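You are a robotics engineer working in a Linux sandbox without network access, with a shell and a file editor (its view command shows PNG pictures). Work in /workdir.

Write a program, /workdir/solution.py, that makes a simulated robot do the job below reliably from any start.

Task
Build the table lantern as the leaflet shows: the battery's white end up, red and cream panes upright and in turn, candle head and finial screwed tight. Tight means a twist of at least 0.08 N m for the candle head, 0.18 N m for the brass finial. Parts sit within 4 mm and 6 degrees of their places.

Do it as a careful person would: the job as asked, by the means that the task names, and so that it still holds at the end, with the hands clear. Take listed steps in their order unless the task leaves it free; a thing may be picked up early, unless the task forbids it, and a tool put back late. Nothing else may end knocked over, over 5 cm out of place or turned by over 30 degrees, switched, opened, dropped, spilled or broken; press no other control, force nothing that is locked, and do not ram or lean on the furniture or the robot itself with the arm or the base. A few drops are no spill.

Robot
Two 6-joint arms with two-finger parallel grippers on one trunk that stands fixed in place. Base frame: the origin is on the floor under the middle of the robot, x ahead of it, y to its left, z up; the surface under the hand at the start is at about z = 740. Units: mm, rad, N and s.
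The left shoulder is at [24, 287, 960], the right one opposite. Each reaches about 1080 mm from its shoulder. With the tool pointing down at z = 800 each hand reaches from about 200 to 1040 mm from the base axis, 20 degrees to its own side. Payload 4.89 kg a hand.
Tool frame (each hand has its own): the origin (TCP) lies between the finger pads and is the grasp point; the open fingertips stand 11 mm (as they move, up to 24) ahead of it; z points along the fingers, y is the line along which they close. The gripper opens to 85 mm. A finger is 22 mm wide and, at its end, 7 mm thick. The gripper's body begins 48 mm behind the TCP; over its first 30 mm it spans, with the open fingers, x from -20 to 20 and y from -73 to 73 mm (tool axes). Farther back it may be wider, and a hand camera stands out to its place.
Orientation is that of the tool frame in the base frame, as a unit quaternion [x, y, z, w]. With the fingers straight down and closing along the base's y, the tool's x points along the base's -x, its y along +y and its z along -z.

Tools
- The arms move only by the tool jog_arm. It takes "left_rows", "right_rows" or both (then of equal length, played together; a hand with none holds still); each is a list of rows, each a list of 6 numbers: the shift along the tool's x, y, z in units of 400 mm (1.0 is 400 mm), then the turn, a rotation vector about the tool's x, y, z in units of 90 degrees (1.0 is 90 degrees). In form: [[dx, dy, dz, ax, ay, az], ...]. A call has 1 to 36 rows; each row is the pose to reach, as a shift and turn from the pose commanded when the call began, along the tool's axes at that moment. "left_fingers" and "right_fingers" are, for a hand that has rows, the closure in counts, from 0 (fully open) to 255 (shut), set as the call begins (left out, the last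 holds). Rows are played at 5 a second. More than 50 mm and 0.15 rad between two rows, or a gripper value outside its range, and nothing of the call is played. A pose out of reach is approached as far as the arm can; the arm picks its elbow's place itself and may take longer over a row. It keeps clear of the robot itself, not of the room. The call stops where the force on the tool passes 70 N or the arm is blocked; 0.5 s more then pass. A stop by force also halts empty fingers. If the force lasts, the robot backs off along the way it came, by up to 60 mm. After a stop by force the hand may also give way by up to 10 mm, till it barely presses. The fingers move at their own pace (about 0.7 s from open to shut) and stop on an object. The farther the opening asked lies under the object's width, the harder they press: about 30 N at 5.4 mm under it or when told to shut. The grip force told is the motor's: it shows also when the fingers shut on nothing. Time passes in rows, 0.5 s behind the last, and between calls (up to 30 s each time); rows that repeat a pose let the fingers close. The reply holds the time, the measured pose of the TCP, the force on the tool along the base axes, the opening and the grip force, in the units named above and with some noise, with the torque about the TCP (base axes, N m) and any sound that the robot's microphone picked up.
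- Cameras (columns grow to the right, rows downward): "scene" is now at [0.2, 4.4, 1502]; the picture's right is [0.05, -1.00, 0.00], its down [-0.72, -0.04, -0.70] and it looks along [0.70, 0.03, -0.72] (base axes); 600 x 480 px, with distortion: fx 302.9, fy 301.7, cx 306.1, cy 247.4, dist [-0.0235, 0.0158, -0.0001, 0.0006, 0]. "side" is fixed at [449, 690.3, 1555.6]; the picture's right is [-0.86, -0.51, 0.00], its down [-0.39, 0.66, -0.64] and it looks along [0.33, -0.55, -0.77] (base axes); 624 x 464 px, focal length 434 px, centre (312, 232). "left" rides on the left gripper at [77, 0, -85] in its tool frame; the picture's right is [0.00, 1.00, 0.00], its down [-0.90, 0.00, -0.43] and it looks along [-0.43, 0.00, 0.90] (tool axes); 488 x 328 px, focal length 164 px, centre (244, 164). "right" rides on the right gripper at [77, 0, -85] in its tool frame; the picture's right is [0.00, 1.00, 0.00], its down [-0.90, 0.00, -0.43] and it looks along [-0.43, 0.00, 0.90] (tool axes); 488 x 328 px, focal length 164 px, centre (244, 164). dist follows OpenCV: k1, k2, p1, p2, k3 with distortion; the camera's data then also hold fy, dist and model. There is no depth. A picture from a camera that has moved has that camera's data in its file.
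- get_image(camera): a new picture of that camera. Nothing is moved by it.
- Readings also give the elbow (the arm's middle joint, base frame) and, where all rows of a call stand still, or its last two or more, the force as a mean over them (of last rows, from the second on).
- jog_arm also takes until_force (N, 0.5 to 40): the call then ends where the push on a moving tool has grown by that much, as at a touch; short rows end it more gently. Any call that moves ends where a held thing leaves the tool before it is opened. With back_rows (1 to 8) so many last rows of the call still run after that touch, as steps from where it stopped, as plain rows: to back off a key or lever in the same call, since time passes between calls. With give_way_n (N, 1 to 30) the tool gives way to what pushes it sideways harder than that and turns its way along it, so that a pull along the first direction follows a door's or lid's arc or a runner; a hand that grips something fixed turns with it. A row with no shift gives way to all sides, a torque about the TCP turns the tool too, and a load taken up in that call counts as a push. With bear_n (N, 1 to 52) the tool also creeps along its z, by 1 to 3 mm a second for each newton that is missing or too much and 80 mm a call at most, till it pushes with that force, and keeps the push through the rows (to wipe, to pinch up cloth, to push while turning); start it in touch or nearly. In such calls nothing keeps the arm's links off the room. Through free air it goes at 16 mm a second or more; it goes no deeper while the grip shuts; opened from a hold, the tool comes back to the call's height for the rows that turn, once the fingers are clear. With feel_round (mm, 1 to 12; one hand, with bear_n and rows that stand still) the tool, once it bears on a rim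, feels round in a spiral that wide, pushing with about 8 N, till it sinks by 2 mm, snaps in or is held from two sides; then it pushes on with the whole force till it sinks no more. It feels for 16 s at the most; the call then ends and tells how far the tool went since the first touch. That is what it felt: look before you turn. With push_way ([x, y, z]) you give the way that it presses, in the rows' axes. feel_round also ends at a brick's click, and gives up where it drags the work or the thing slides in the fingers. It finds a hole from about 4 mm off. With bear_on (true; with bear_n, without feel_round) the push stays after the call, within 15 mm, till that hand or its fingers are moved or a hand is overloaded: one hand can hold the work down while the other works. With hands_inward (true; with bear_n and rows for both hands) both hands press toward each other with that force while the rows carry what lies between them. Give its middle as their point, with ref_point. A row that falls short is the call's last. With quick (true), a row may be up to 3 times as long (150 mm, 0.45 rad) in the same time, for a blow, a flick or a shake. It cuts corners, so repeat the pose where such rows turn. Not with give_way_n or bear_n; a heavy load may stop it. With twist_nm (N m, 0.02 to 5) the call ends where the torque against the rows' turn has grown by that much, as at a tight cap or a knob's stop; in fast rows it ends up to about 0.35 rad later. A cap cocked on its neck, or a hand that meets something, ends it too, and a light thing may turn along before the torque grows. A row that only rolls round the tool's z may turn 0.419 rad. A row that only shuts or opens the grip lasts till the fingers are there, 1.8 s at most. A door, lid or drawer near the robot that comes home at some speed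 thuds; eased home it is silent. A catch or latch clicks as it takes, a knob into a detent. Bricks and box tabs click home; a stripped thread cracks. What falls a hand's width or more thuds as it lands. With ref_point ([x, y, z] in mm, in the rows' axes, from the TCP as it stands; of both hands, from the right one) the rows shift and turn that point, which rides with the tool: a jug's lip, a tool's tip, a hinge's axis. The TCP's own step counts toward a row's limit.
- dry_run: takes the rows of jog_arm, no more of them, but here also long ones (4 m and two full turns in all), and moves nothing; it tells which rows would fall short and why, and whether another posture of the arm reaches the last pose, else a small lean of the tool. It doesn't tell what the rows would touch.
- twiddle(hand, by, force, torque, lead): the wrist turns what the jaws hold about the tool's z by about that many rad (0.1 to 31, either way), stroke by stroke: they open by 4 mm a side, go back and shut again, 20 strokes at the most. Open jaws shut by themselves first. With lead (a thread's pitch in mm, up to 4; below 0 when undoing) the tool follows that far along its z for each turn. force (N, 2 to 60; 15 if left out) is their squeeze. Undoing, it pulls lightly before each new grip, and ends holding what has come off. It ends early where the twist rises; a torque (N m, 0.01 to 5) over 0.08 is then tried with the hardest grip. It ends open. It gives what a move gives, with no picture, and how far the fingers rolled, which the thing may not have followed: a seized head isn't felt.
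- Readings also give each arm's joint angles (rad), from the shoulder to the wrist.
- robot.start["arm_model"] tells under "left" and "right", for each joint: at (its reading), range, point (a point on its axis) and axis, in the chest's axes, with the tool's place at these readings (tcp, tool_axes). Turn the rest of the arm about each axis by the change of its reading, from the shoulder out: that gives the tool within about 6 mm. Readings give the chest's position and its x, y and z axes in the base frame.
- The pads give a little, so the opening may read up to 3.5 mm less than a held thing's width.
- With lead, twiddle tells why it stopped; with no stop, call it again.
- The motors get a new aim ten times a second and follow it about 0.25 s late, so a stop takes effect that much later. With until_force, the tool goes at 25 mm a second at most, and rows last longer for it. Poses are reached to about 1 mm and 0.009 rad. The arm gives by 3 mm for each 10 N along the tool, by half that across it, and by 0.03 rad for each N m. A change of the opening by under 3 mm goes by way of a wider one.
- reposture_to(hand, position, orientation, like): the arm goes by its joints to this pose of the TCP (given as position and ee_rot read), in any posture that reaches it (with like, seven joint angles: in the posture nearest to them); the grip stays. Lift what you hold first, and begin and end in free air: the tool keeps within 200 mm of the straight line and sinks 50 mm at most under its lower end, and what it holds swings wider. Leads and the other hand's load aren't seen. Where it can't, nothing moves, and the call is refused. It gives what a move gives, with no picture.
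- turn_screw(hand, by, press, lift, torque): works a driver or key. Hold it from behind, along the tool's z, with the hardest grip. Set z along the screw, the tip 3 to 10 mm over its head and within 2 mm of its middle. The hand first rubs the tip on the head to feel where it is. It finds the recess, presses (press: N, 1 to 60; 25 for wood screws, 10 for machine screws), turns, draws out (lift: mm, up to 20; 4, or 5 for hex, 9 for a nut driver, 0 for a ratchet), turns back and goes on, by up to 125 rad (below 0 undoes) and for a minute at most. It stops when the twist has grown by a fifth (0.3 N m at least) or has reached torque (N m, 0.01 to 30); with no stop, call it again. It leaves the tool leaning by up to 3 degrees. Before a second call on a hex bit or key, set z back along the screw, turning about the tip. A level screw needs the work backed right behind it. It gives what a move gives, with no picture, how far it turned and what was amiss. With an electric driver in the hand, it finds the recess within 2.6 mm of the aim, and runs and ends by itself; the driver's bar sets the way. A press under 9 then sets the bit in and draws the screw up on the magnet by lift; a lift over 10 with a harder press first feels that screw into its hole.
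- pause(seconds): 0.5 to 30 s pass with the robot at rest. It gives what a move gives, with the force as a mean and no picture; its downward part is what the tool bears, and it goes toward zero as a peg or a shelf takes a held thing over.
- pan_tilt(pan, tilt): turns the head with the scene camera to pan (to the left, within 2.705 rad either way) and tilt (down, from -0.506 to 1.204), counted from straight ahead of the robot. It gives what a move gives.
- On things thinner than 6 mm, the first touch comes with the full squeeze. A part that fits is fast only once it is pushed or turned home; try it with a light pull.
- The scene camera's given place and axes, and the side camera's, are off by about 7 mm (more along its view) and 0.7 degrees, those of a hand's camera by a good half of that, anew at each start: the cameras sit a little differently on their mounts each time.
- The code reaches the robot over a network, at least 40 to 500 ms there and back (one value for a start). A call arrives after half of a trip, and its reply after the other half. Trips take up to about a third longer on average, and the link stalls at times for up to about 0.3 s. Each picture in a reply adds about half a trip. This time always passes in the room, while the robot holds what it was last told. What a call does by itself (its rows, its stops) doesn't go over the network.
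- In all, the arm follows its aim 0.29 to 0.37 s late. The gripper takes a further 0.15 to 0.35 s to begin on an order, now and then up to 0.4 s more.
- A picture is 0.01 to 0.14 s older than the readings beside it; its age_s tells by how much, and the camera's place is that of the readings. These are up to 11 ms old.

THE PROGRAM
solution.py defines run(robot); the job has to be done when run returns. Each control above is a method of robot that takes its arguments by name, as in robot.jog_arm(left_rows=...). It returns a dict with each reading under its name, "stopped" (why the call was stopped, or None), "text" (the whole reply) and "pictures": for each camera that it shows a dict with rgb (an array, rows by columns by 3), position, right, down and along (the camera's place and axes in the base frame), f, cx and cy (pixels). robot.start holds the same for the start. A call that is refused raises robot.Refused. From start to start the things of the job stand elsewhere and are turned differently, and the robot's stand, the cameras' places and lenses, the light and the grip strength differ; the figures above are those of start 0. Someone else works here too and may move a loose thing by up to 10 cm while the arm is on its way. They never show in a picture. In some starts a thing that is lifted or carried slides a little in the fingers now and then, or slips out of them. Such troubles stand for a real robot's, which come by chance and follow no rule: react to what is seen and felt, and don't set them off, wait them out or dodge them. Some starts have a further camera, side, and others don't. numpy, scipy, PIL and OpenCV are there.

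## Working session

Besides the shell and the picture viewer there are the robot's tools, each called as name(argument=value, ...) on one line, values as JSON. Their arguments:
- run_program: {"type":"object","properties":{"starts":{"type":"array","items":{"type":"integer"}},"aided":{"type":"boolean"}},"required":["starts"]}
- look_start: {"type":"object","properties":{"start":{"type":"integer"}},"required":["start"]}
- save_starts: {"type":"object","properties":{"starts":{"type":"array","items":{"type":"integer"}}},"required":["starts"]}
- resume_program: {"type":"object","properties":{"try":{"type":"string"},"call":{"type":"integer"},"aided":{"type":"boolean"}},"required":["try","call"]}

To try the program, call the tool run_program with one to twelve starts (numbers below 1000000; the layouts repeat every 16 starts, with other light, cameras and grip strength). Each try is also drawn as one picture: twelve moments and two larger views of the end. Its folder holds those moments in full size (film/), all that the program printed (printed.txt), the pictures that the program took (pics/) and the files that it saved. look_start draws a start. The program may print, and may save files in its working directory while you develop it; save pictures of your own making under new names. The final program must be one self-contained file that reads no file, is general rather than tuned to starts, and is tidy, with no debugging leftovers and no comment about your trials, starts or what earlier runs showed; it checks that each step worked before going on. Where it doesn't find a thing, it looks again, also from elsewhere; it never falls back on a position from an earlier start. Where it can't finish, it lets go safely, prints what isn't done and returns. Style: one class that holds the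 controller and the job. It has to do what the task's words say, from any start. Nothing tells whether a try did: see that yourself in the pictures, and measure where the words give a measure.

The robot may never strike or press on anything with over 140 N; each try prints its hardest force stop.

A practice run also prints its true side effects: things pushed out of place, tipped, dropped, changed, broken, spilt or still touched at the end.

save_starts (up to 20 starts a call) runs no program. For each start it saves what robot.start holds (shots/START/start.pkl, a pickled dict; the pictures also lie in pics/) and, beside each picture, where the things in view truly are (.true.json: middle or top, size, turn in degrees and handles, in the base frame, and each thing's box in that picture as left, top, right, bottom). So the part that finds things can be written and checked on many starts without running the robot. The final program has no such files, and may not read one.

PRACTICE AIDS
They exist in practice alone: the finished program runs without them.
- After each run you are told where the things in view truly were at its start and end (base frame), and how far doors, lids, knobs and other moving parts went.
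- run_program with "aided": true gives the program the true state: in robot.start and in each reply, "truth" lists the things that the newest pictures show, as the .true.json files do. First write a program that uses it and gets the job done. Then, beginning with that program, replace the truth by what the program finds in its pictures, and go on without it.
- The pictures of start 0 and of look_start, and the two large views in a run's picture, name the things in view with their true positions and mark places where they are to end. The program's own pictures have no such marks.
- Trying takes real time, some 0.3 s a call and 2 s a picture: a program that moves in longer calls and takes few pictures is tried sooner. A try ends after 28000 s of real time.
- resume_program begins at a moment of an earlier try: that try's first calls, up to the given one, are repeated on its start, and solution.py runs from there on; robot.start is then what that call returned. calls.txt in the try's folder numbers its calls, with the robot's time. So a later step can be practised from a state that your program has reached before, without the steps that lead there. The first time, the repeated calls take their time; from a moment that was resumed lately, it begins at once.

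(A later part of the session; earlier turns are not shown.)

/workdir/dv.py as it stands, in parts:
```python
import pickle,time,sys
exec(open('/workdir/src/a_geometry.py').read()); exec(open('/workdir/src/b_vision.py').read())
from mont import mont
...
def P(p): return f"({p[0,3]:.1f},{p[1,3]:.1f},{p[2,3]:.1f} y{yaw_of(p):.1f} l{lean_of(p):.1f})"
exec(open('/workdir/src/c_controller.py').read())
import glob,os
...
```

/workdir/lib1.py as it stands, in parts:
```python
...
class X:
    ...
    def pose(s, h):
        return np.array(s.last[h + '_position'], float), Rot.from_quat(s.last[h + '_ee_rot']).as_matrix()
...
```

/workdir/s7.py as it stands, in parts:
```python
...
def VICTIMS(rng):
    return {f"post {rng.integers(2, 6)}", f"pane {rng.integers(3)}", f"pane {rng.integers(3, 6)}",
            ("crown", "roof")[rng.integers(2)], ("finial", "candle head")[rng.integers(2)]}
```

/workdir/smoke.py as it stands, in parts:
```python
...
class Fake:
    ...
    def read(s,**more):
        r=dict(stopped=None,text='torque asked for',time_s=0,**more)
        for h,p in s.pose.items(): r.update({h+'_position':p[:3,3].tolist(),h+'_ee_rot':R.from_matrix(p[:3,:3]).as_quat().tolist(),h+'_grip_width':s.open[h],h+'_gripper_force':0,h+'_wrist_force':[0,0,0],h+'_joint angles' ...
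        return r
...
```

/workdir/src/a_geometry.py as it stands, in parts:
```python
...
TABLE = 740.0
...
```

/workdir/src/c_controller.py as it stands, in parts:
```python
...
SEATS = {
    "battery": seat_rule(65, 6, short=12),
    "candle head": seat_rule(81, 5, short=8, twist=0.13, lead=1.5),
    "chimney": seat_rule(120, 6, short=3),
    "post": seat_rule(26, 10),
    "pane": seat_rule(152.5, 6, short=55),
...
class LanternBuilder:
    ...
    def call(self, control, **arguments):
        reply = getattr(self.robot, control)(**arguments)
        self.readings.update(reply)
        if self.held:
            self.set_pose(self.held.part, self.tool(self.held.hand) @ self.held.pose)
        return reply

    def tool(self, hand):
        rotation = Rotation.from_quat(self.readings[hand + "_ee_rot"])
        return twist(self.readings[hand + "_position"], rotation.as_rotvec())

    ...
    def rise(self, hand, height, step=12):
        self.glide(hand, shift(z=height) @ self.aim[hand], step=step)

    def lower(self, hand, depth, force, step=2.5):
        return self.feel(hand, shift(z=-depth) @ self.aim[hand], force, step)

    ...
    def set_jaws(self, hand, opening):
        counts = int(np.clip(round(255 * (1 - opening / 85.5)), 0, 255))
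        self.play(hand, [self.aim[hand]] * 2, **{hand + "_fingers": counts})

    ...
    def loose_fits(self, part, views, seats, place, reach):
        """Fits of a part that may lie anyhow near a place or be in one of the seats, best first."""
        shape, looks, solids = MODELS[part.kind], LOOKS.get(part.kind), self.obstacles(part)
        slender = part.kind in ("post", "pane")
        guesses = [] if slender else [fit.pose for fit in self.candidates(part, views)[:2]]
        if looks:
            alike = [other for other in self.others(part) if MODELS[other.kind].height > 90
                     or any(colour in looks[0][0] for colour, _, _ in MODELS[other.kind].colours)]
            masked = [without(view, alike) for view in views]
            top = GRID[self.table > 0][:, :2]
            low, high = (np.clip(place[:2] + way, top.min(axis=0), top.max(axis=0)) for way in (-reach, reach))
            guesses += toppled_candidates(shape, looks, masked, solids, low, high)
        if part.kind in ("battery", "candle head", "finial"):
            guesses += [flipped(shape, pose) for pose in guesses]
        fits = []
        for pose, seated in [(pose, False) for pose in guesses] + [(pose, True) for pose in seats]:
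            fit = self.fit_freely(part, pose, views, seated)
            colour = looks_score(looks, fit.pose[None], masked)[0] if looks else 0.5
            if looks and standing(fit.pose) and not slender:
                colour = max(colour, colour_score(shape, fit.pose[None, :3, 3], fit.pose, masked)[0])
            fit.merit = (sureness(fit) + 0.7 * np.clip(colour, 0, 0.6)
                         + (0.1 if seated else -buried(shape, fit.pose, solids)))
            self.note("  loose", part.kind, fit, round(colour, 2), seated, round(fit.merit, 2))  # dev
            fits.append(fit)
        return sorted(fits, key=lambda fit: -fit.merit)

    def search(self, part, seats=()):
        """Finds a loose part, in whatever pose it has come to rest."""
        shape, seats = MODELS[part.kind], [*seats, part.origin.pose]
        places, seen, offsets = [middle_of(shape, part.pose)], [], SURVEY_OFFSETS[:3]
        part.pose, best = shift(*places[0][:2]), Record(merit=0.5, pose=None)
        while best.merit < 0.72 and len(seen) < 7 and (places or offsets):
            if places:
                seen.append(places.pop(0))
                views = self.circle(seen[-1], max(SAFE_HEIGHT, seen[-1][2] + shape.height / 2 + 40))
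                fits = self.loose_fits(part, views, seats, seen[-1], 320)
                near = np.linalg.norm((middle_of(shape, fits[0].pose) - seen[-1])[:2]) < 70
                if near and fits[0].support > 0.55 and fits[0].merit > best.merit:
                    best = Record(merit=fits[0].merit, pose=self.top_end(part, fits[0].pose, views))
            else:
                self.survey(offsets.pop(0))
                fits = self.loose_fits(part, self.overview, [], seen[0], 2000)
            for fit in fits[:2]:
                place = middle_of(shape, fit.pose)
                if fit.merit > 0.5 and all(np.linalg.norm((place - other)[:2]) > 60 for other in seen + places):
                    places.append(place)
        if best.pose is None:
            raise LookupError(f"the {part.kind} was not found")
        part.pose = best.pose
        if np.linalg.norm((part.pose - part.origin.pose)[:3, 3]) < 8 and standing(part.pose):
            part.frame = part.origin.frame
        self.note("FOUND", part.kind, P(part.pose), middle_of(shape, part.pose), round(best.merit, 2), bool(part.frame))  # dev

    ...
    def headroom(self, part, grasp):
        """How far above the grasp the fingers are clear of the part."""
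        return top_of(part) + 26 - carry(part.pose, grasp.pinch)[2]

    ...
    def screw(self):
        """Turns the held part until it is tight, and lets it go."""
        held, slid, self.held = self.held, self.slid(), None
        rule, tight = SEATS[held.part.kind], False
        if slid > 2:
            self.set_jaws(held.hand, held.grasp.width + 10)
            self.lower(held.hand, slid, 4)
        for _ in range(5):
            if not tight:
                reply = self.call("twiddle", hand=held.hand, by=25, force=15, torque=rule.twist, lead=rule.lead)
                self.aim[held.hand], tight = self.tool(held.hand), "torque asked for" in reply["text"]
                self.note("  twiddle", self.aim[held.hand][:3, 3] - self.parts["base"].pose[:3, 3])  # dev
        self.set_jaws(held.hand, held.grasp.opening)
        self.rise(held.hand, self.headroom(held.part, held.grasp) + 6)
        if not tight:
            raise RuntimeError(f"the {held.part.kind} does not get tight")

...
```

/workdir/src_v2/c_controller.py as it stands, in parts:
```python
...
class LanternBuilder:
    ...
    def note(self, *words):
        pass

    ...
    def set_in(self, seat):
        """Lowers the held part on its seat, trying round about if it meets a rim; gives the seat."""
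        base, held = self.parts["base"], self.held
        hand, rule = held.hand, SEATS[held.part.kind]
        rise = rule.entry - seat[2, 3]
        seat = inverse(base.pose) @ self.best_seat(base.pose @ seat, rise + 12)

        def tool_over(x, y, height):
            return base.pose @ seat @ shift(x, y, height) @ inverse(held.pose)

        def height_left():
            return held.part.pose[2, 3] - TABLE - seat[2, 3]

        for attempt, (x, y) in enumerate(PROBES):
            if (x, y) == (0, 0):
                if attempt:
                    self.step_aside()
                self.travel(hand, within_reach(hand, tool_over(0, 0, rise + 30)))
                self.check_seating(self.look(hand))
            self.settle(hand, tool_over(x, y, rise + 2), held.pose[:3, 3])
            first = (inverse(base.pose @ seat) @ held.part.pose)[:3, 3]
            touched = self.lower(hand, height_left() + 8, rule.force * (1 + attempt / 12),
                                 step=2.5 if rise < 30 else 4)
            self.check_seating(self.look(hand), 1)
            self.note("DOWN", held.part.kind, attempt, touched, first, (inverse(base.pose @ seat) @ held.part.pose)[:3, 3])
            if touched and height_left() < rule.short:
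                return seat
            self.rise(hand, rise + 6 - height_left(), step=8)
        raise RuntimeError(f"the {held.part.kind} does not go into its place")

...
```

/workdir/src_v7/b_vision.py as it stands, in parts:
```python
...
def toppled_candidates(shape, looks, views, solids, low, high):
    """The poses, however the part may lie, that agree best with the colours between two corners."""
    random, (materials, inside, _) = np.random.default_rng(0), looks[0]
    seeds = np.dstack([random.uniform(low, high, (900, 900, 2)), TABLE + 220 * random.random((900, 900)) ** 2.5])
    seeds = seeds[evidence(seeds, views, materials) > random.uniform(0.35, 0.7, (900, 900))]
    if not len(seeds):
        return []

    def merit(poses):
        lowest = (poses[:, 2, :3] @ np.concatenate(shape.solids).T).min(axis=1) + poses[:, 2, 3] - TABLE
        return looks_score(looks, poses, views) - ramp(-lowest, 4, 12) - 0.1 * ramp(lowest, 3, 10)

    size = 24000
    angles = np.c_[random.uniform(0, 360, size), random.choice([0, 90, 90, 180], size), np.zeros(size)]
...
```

```bash
cd /workdir; cat src/dev.py; cat s7.py; cat full.py; cat smoke.py; cat t27.py; cat lg.py
```

```text
import pickle, base64, zlib, traceback, time
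np.set_printoptions(suppress=True, linewidth=200, precision=2)


LOG = open('log.txt', 'w', buffering=1)
_print = print


def print(*words, file=None):
    _print(*words, file=LOG)
    if file is None:
        _print(*words)


def P(p):
    return f"({p[0,3]:.1f},{p[1,3]:.1f},{p[2,3]:.1f} y{yaw_of(p):.1f} l{lean_of(p):.1f})"


class Dev(LanternBuilder):
    def __init__(self, robot):
        self.panes = None; self.prepared = False; self.calls = 0; self.shots = []; self.marks = {}
        LanternBuilder.__init__(self, robot)

    def note(self, *words):
        print(f"[{self.calls}]", *[(f"{P(w.pose)} s{w.support:.2f} n{w.seen:.0f}" if isinstance(w, Record) else w) for w in words], file=LOG)

    def call(self, control, **arguments):
        self.calls += 1
        reply = LanternBuilder.call(self, control, **arguments)
        extra = [l for l in reply['text'].split('\n') if l.strip() and not l.startswith(('left_', 'right_', 'time_s', 'chest', 'head pan', 'left joints', 'right joints', 'truth'))]
        if reply.get('stopped') or control != 'jog_arm' or any('sound' in l.lower() or 'heard' in l.lower() for l in extra):
            self.note('    <', control, ' | '.join(extra).replace('the force on the tool changed by as much as was asked; the commanded pose now lies on the row\'s line, as far along as the tool got', 'touch')[:400])
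        return reply

    def look(self, hand):
        self.calls += 1
        reply = self.robot.get_image(camera=hand)
        view = make_view(reply["pictures"][hand], self.lenses[hand], self.opening(hand))
        if self.held and self.held.hand == hand:
            self.set_pose(self.held.part, view.tool @ self.held.pose)
        self.shots.append(dict(truth=reply.get('truth'), call=self.calls, hand=hand, told=view.told, f=view.f, centre=view.centre, opening=self.opening(hand),
                               error=self.lenses[hand].error.copy(), white=self.lenses[hand].white,
                               held=self.held and (self.name(self.held.part), self.held.hand, self.held.pose.copy()),
                               parts={n: (p.kind, p.pose.copy(), p.frame and self.name(p.frame)) for n, p in self.parts.items()}))
        return view

    def persist(self, step, part, place):
        if step == self.install and part.frame is self.parts["base"]:
            return
        LanternBuilder.persist(self, step, part, place)
        if step == self.install:
            self.mark(self.name(part))

    def sort_panes(self):
        self.panes = self.panes or LanternBuilder.sort_panes(self)
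        return self.panes

    def prepare(self):
        if not self.prepared:
            LanternBuilder.prepare(self)
            self.prepared = True
            self.mark("cal")

    def name(self, part):
        return next(n for n, p in self.parts.items() if p is part)

    def mark(self, tag):
        state = {k: v for k, v in vars(self).items() if k not in ('robot', 'readings', 'shots', 'marks', 'overview')}
        self.marks[tag] = (self.calls, base64.b64encode(zlib.compress(pickle.dumps(state))).decode())
        self.note('MARK', tag, 't', self.readings['time_s'])

    def restore(self, blob):
        vars(self).update(pickle.loads(zlib.decompress(base64.b64decode(blob))))
        self.overview = []
        for part in self.parts.values(): part.missing = getattr(part, 'missing', False)
        self.aim = {hand: self.tool(hand) for hand in HANDS}

    def dump(self):
        pickle.dump(dict(shots=self.shots, marks=self.marks), open('log.pkl', 'wb'))


def run(robot):
    b = Dev(robot)
    if STATE:
        b.restore(STATE)
    try:
        script(b)
        print('DONE', b.calls, 'cpu', round(time.process_time()))
    except Exception:
        print(traceback.format_exc(), file=LOG); print('FAILED', b.calls, traceback.format_exc().strip().split('\n')[-1])
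    b.dump()
class Dropper(Dev):
    doomed = False

    def set_in(self, seat):
        name = self.name(self.held.part)
        self.doomed = name in self.victims
        self.victims.discard(name)
        return Dev.set_in(self, seat)

    def glide(self, hand, *goals, step=40):
        if not (self.doomed and self.loaded(hand) and len(goals) >= 3):
            return Dev.glide(self, hand, *goals, step=step)
        self.doomed = False
        poses = [self.aim[hand]]
        for goal in goals:
            poses += straight_way(hand, poses[-1], goal, step)
        cut = int(self.rng.integers(1, len(poses) - 2))
        self.play(hand, poses[1:cut])
        held, self.held = self.held, None
        self.note("DROP", self.name(held.part), cut, len(poses), P(held.part.pose))
        self.play(hand, (poses[cut:] + poses[-1:] * 6)[:7], **{hand + "_fingers": int(255 * (1 - (held.width + 7) / 85.5))})
        self.set_pose(held.part, self.tool(hand) @ held.pose)
        raise RuntimeError(f"the {held.part.kind} was dropped on purpose")

    def persist(self, step, part, place):
        try:
            Dev.persist(self, step, part, place)
        except (RuntimeError, LookupError) as trouble:
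            if step != self.install or part.kind in ("crown", "roof", "finial"):
                raise
            print("GAVE UP", self.name(part), trouble)
            if self.held:
                self.put_aside()


def run(robot):
    b = Dropper(robot)
    b.rng = np.random.default_rng(int(abs(robot.start["left_position"][0] * 10 + robot.start["right_position"][1] * 100)))
    b.victims = VICTIMS(b.rng)
    if STATE:
        b.restore(STATE)
    try:
        b.work()
        print('DONE', b.calls, 'cpu', round(time.process_time()))
    except Exception:
        print(traceback.format_exc(), file=LOG); print('FAILED', b.calls, traceback.format_exc().strip().split('\n')[-1])
    b.dump()


def VICTIMS(rng):
    return {f"post {rng.integers(2, 6)}", f"pane {rng.integers(3)}", f"pane {rng.integers(3, 6)}",
            ("crown", "roof")[rng.integers(2)], ("finial", "candle head")[rng.integers(2)]}
def script(b):
    b.work()
# smoke.py RUN : plays solution.py against a fake robot that shows the recorded pictures of RUN
import sys,os,glob,pickle,numpy as np,cv2,tempfile
from scipy.spatial.transform import Rotation as R
run=glob.glob(f'/workdir/runs/{sys.argv[1]}*')[0]
S=pickle.load(open(run+'/log.pkl','rb'))['shots']
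F=sorted([f for f in glob.glob(run+'/pics/*.png') if f.endswith(('left.png','right.png'))],key=lambda f:int(os.path.basename(f).split('_')[0]))[-len(S):]
src=open('/workdir/solution.py').read(); os.makedirs('/tmp/smoke'+sys.argv[1],exist_ok=True); os.chdir('/tmp/smoke'+sys.argv[1])
G={'__name__':'solution'}; exec(compile(src,'solution.py','exec'),G)
class Fake:
    class Refused(Exception): pass
    def __init__(s):
        s.pose={h:G['shift'](540,y,1090)@G['downward']() for h,y in (('left',150),('right',-310))}; s.open={'left':85,'right':85}; s.k=0; s.start=s.read()
    def read(s,**more):
        r=dict(stopped=None,text='torque asked for',time_s=0,**more)
        for h,p in s.pose.items(): r.update({h+'_position':p[:3,3].tolist(),h+'_ee_rot':R.from_matrix(p[:3,:3]).as_quat().tolist(),h+'_grip_width':s.open[h],h+'_gripper_force':0,h+'_wrist_force':[0,0,0],h+'_joint angles':[0]*7})
        return r
    def jog_arm(s,**a):
        stop=None
        for h in s.pose:
            rows=a.get(h+'_rows')
            if not rows: continue
            assert len(rows)<=36; p0=s.pose[h]; last=p0
            for row in rows:
                p=p0@G['twist'](np.array(row[:3])*400,np.array(row[3:])*np.pi/2); d=np.linalg.inv(last)@p; last=p
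                assert np.linalg.norm(d[:3,3])<50.01 and np.linalg.norm(G['rotvec_of'](d))<0.1501,(d,)
            s.pose[h]=last; f=sys._getframe(); names={}
            while f: names.setdefault(f.f_code.co_name,f); f=f.f_back
            if h+'_fingers' in a:
                s.open[h]=85.5*(1-a[h+'_fingers']/255)
                if a[h+'_fingers']==255: s.open[h]=names['pinch'].f_locals['grasp'].width if 'pinch' in names else 4 if 'regrip' in names else 0
            if 'lower' in names and names['lower'].f_locals['depth']>9.5:
                s.pose[h]=G['shift'](z=8)@last; stop='touch'
        return {**s.read(),'stopped':stop}
    def twiddle(s,**a): return s.read()
    def get_image(s,camera):
        want=s.pose[camera]@G['CAMERA_MOUNT']
        ks=[k for k in range(max(0,s.k-3),min(len(S),s.k+14)) if S[k]['hand']==camera] or [k for k in range(len(S)) if S[k]['hand']==camera]
        k=min(ks,key=lambda k:np.linalg.norm((S[k]['told']-want)[:3,3])+60*np.linalg.norm((S[k]['told']-want)[:3,:3])+3*abs(k-s.k)+(S[k]['opening']-s.open[camera])**2/30); s.k=k+1; t=S[k]['told']
        return s.read(pictures={camera:dict(rgb=cv2.imread(F[k])[:,:,::-1],right=t[:3,0],down=t[:3,1],along=t[:3,2],position=t[:3,3],f=S[k]['f'],cx=S[k]['centre'][0]+.5,cy=S[k]['centre'][1]+.5)})
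G['run'](Fake())
import sys,glob,re,pickle
for r in sorted(glob.glob(f'/workdir/runs/{sys.argv[1]}*')):
    print('==',r[-12:]); L=open(r+'/log.txt').read().split('\n'); on=False; prev=None
    for l in L:
        if 'DROP '+sys.argv[2] in l: on=True
        if on and re.search(r'DROP|FOUND|GAVE|looking again|DOWN|SEATED|put down|Not fin|regripped',l):
            if l!=prev: print(l[:150])
            prev=l
        if on and ('GAVE' in l or 'MARK' in l and 'mishap' not in l): on=False
import sys,glob,re
# lg.py run : condensed log
for r in sorted(glob.glob(f'/workdir/runs/{sys.argv[1]}*')):
    print('==',r); L=open(r+'/log.txt').read().split('\n'); out=[]
    for l in L:
        m=re.search(r'in hand (\S+) (\S+) \[(.*?)\]',l)
        if m and (abs(float(m[1]))>1.6 or float(m[2])<0.6): out.append(l[:150])
        m=re.search(r'track .* s(\S+) n(\d+) \[\s*(\S+)\s+(\S+)\s*\]',l)
        if m and int(m[2])>0 and (float(m[1])<0.6 or abs(float(m[3]))>6 or abs(float(m[4]))>6): out.append(l)
        m=re.search(r'DOWN .*? (\d+) (True|False)',l)
        if m and m[1]!='0': out.append(l)
        m=re.search(r"SEATED .* s(\S+) n",l)
        if m and float(m[1])<0.8: out.append(l)
        if re.search(r'again|FOUND|SQUARE|Not fin|FAILED|DONE|left the tool|sound|calibrated|park |site |NOTE|blocked|70 N|not done',l): out.append(l[:220])
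    print('\n'.join(out))
```

```bash
cd /workdir; export OMP_NUM_THREADS=1 OPENBLAS_NUM_THREADS=1; python3 - <<'E'
def sub(path, old, new):
    s=open(path).read(); assert s.count(old)==1,(s.count(old),old); open(path,'w').write(s.replace(old,new))
A,B,C='src/a_geometry.py','src/b_vision.py','src/c_controller.py'
sub(B,'''    seeds = np.dstack([random.uniform(low, high, (900, 900, 2)), TABLE + 220 * random.random((900, 900)) ** 2.5])
''','''    seeds = np.dstack([random.uniform(low, high, (900, 900, 2)),
                       TABLE + 220 * random.random((900, 900)) ** 2.5])
''')
sub(C,'''            low, high = (np.clip(place[:2] + way, top.min(axis=0), top.max(axis=0)) for way in (-reach, reach))
''','''            low, high = np.clip([place[:2] - reach, place[:2] + reach], top.min(axis=0), top.max(axis=0))
''')
sub(C,'''                if fit.merit > 0.5 and all(np.linalg.norm((place - other)[:2]) > 60 for other in seen + places):
''','''                if fit.merit > 0.5 and all(np.linalg.norm((place - old)[:2]) > 60 for old in seen + places):
''')
sub(C,'''        rule, tight = SEATS[held.part.kind], False
        if slid > 2:
            self.set_jaws(held.hand, held.grasp.width + 10)
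            self.lower(held.hand, slid, 4)
        for _ in range(5):
            if not tight:
                reply = self.call("twiddle", hand=held.hand, by=25, force=15, torque=rule.twist, lead=rule.lead)
                self.aim[held.hand], tight = self.tool(held.hand), "torque asked for" in reply["text"]
                self.note("  twiddle", self.aim[held.hand][:3, 3] - self.parts["base"].pose[:3, 3])  # dev
        self.set_jaws(held.hand, held.grasp.opening)
        self.rise(held.hand, self.headroom(held.part, held.grasp) + 6)
''','''        hand, rule = held.hand, SEATS[held.part.kind]
        if slid > 2:
            self.set_jaws(hand, held.grasp.width + 10)
            self.lower(hand, slid, 4)
        for _ in range(5):
            reply = self.call("twiddle", hand=hand, by=25, force=15, torque=rule.twist, lead=rule.lead)
            self.aim[hand], tight = self.tool(hand), "torque asked for" in reply["text"]
            self.note("  twiddle", self.aim[hand][:3, 3] - self.parts["base"].pose[:3, 3])  # dev
            if tight:
                break
        self.set_jaws(hand, held.grasp.opening)
        self.rise(hand, self.headroom(held.part, held.grasp) + 6)
''')
s=open('s7.py').read()
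s=s[:s.index('def VICTIMS')]+'''def VICTIMS(rng):
    return {*(f"pane {k}" for k in rng.permutation(6)[:3]), (f"post {rng.integers(1, 6)}", "battery", "candle head", "chimney")[rng.choice([0, 0, 0, 1, 2, 2, 3])],
            ("crown", "crown", "finial")[rng.integers(3)]}
'''
open('s7.py','w').write(s)
E
grep -n "DROP\|left the tool\|slipped" runs/025*/log.txt runs/030*/log.txt runs/02[0-4]*/log.txt 2>/dev/null | grep -v "<" | cut -c1-120 | head -40; python3 build.py final; time python3 smoke.py 025_start30 | tail -3; python3 build.py s7.py
```

```text
runs/025_start28/log.txt:103:the battery slipped out of the fingers; looking again
runs/025_start36/log.txt:121:the chimney slipped out of the fingers; looking again
runs/025_start37/log.txt:246:the post slipped out of the fingers; looking again
runs/025_start37/log.txt:277:the post slipped out of the fingers; looking again
runs/025_start37/log.txt:470:the pane slipped out of the fingers; looking again
runs/025_start38/log.txt:95:the battery slipped out of the fingers; looking again
runs/025_start38/log.txt:152:the battery slipped out of the fingers; looking again
runs/030_start69/log.txt:425:the pane slipped out of the fingers; looking again
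runs/030_start70/log.txt:98:the battery slipped out of the fingers; looking again
runs/030_start70/log.txt:224:the post slipped out of the fingers; looking again
runs/030_start70/log.txt:342:the post slipped out of the fingers; looking again
runs/030_start71/log.txt:136:the battery slipped out of the fingers; looking again
runs/030_start71/log.txt:534:the crown slipped out of the fingers; looking again
runs/021_start17/log.txt:449:the crown slipped out of the fingers; trying again
runs/021_start17/log.txt:468:    raise RuntimeError(f"the {kind} slipped out of the fingers")
runs/021_start17/log.txt:469:RuntimeError: the crown slipped out of the fingers
runs/022_start20/log.txt:101:the battery slipped out of the fingers; trying again
runs/022_start20/log.txt:120:    raise RuntimeError(f"the {kind} slipped out of the fingers")
runs/022_start20/log.txt:121:RuntimeError: the battery slipped out of the fingers
runs/022_start21/log.txt:152:the chimney slipped out of the fingers; trying again
runs/022_start21/log.txt:171:    raise RuntimeError(f"the {kind} slipped out of the fingers")
runs/022_start21/log.txt:172:RuntimeError: the chimney slipped out of the fingers
runs/022_start24/log.txt:167:the post slipped out of the fingers; trying again
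runs/022_start24/log.txt:186:    raise RuntimeError(f"the {kind} slipped out of the fingers")
runs/022_start24/log.txt:187:RuntimeError: the post slipped out of the fingers
runs/022_start25/log.txt:248:the post slipped out of the fingers; trying again
runs/022_start25/log.txt:267:    raise RuntimeError(f"the {kind} slipped out of the fingers")
runs/022_start25/log.txt:268:RuntimeError: the post slipped out of the fingers
runs/022_start26/log.txt:418:the crown slipped out of the fingers; trying again
runs/022_start26/log.txt:437:    raise RuntimeError(f"the {kind} slipped out of the fingers")
runs/022_start26/log.txt:438:RuntimeError: the crown slipped out of the fingers
runs/024_start20/log.txt:72:the base slipped out of the fingers; looking again
runs/024_start20/log.txt:179:the post slipped out of the fingers; looking again
The lantern is built.
real	3m27.484s
user	3m19.429s
sys	0m7.383s
```

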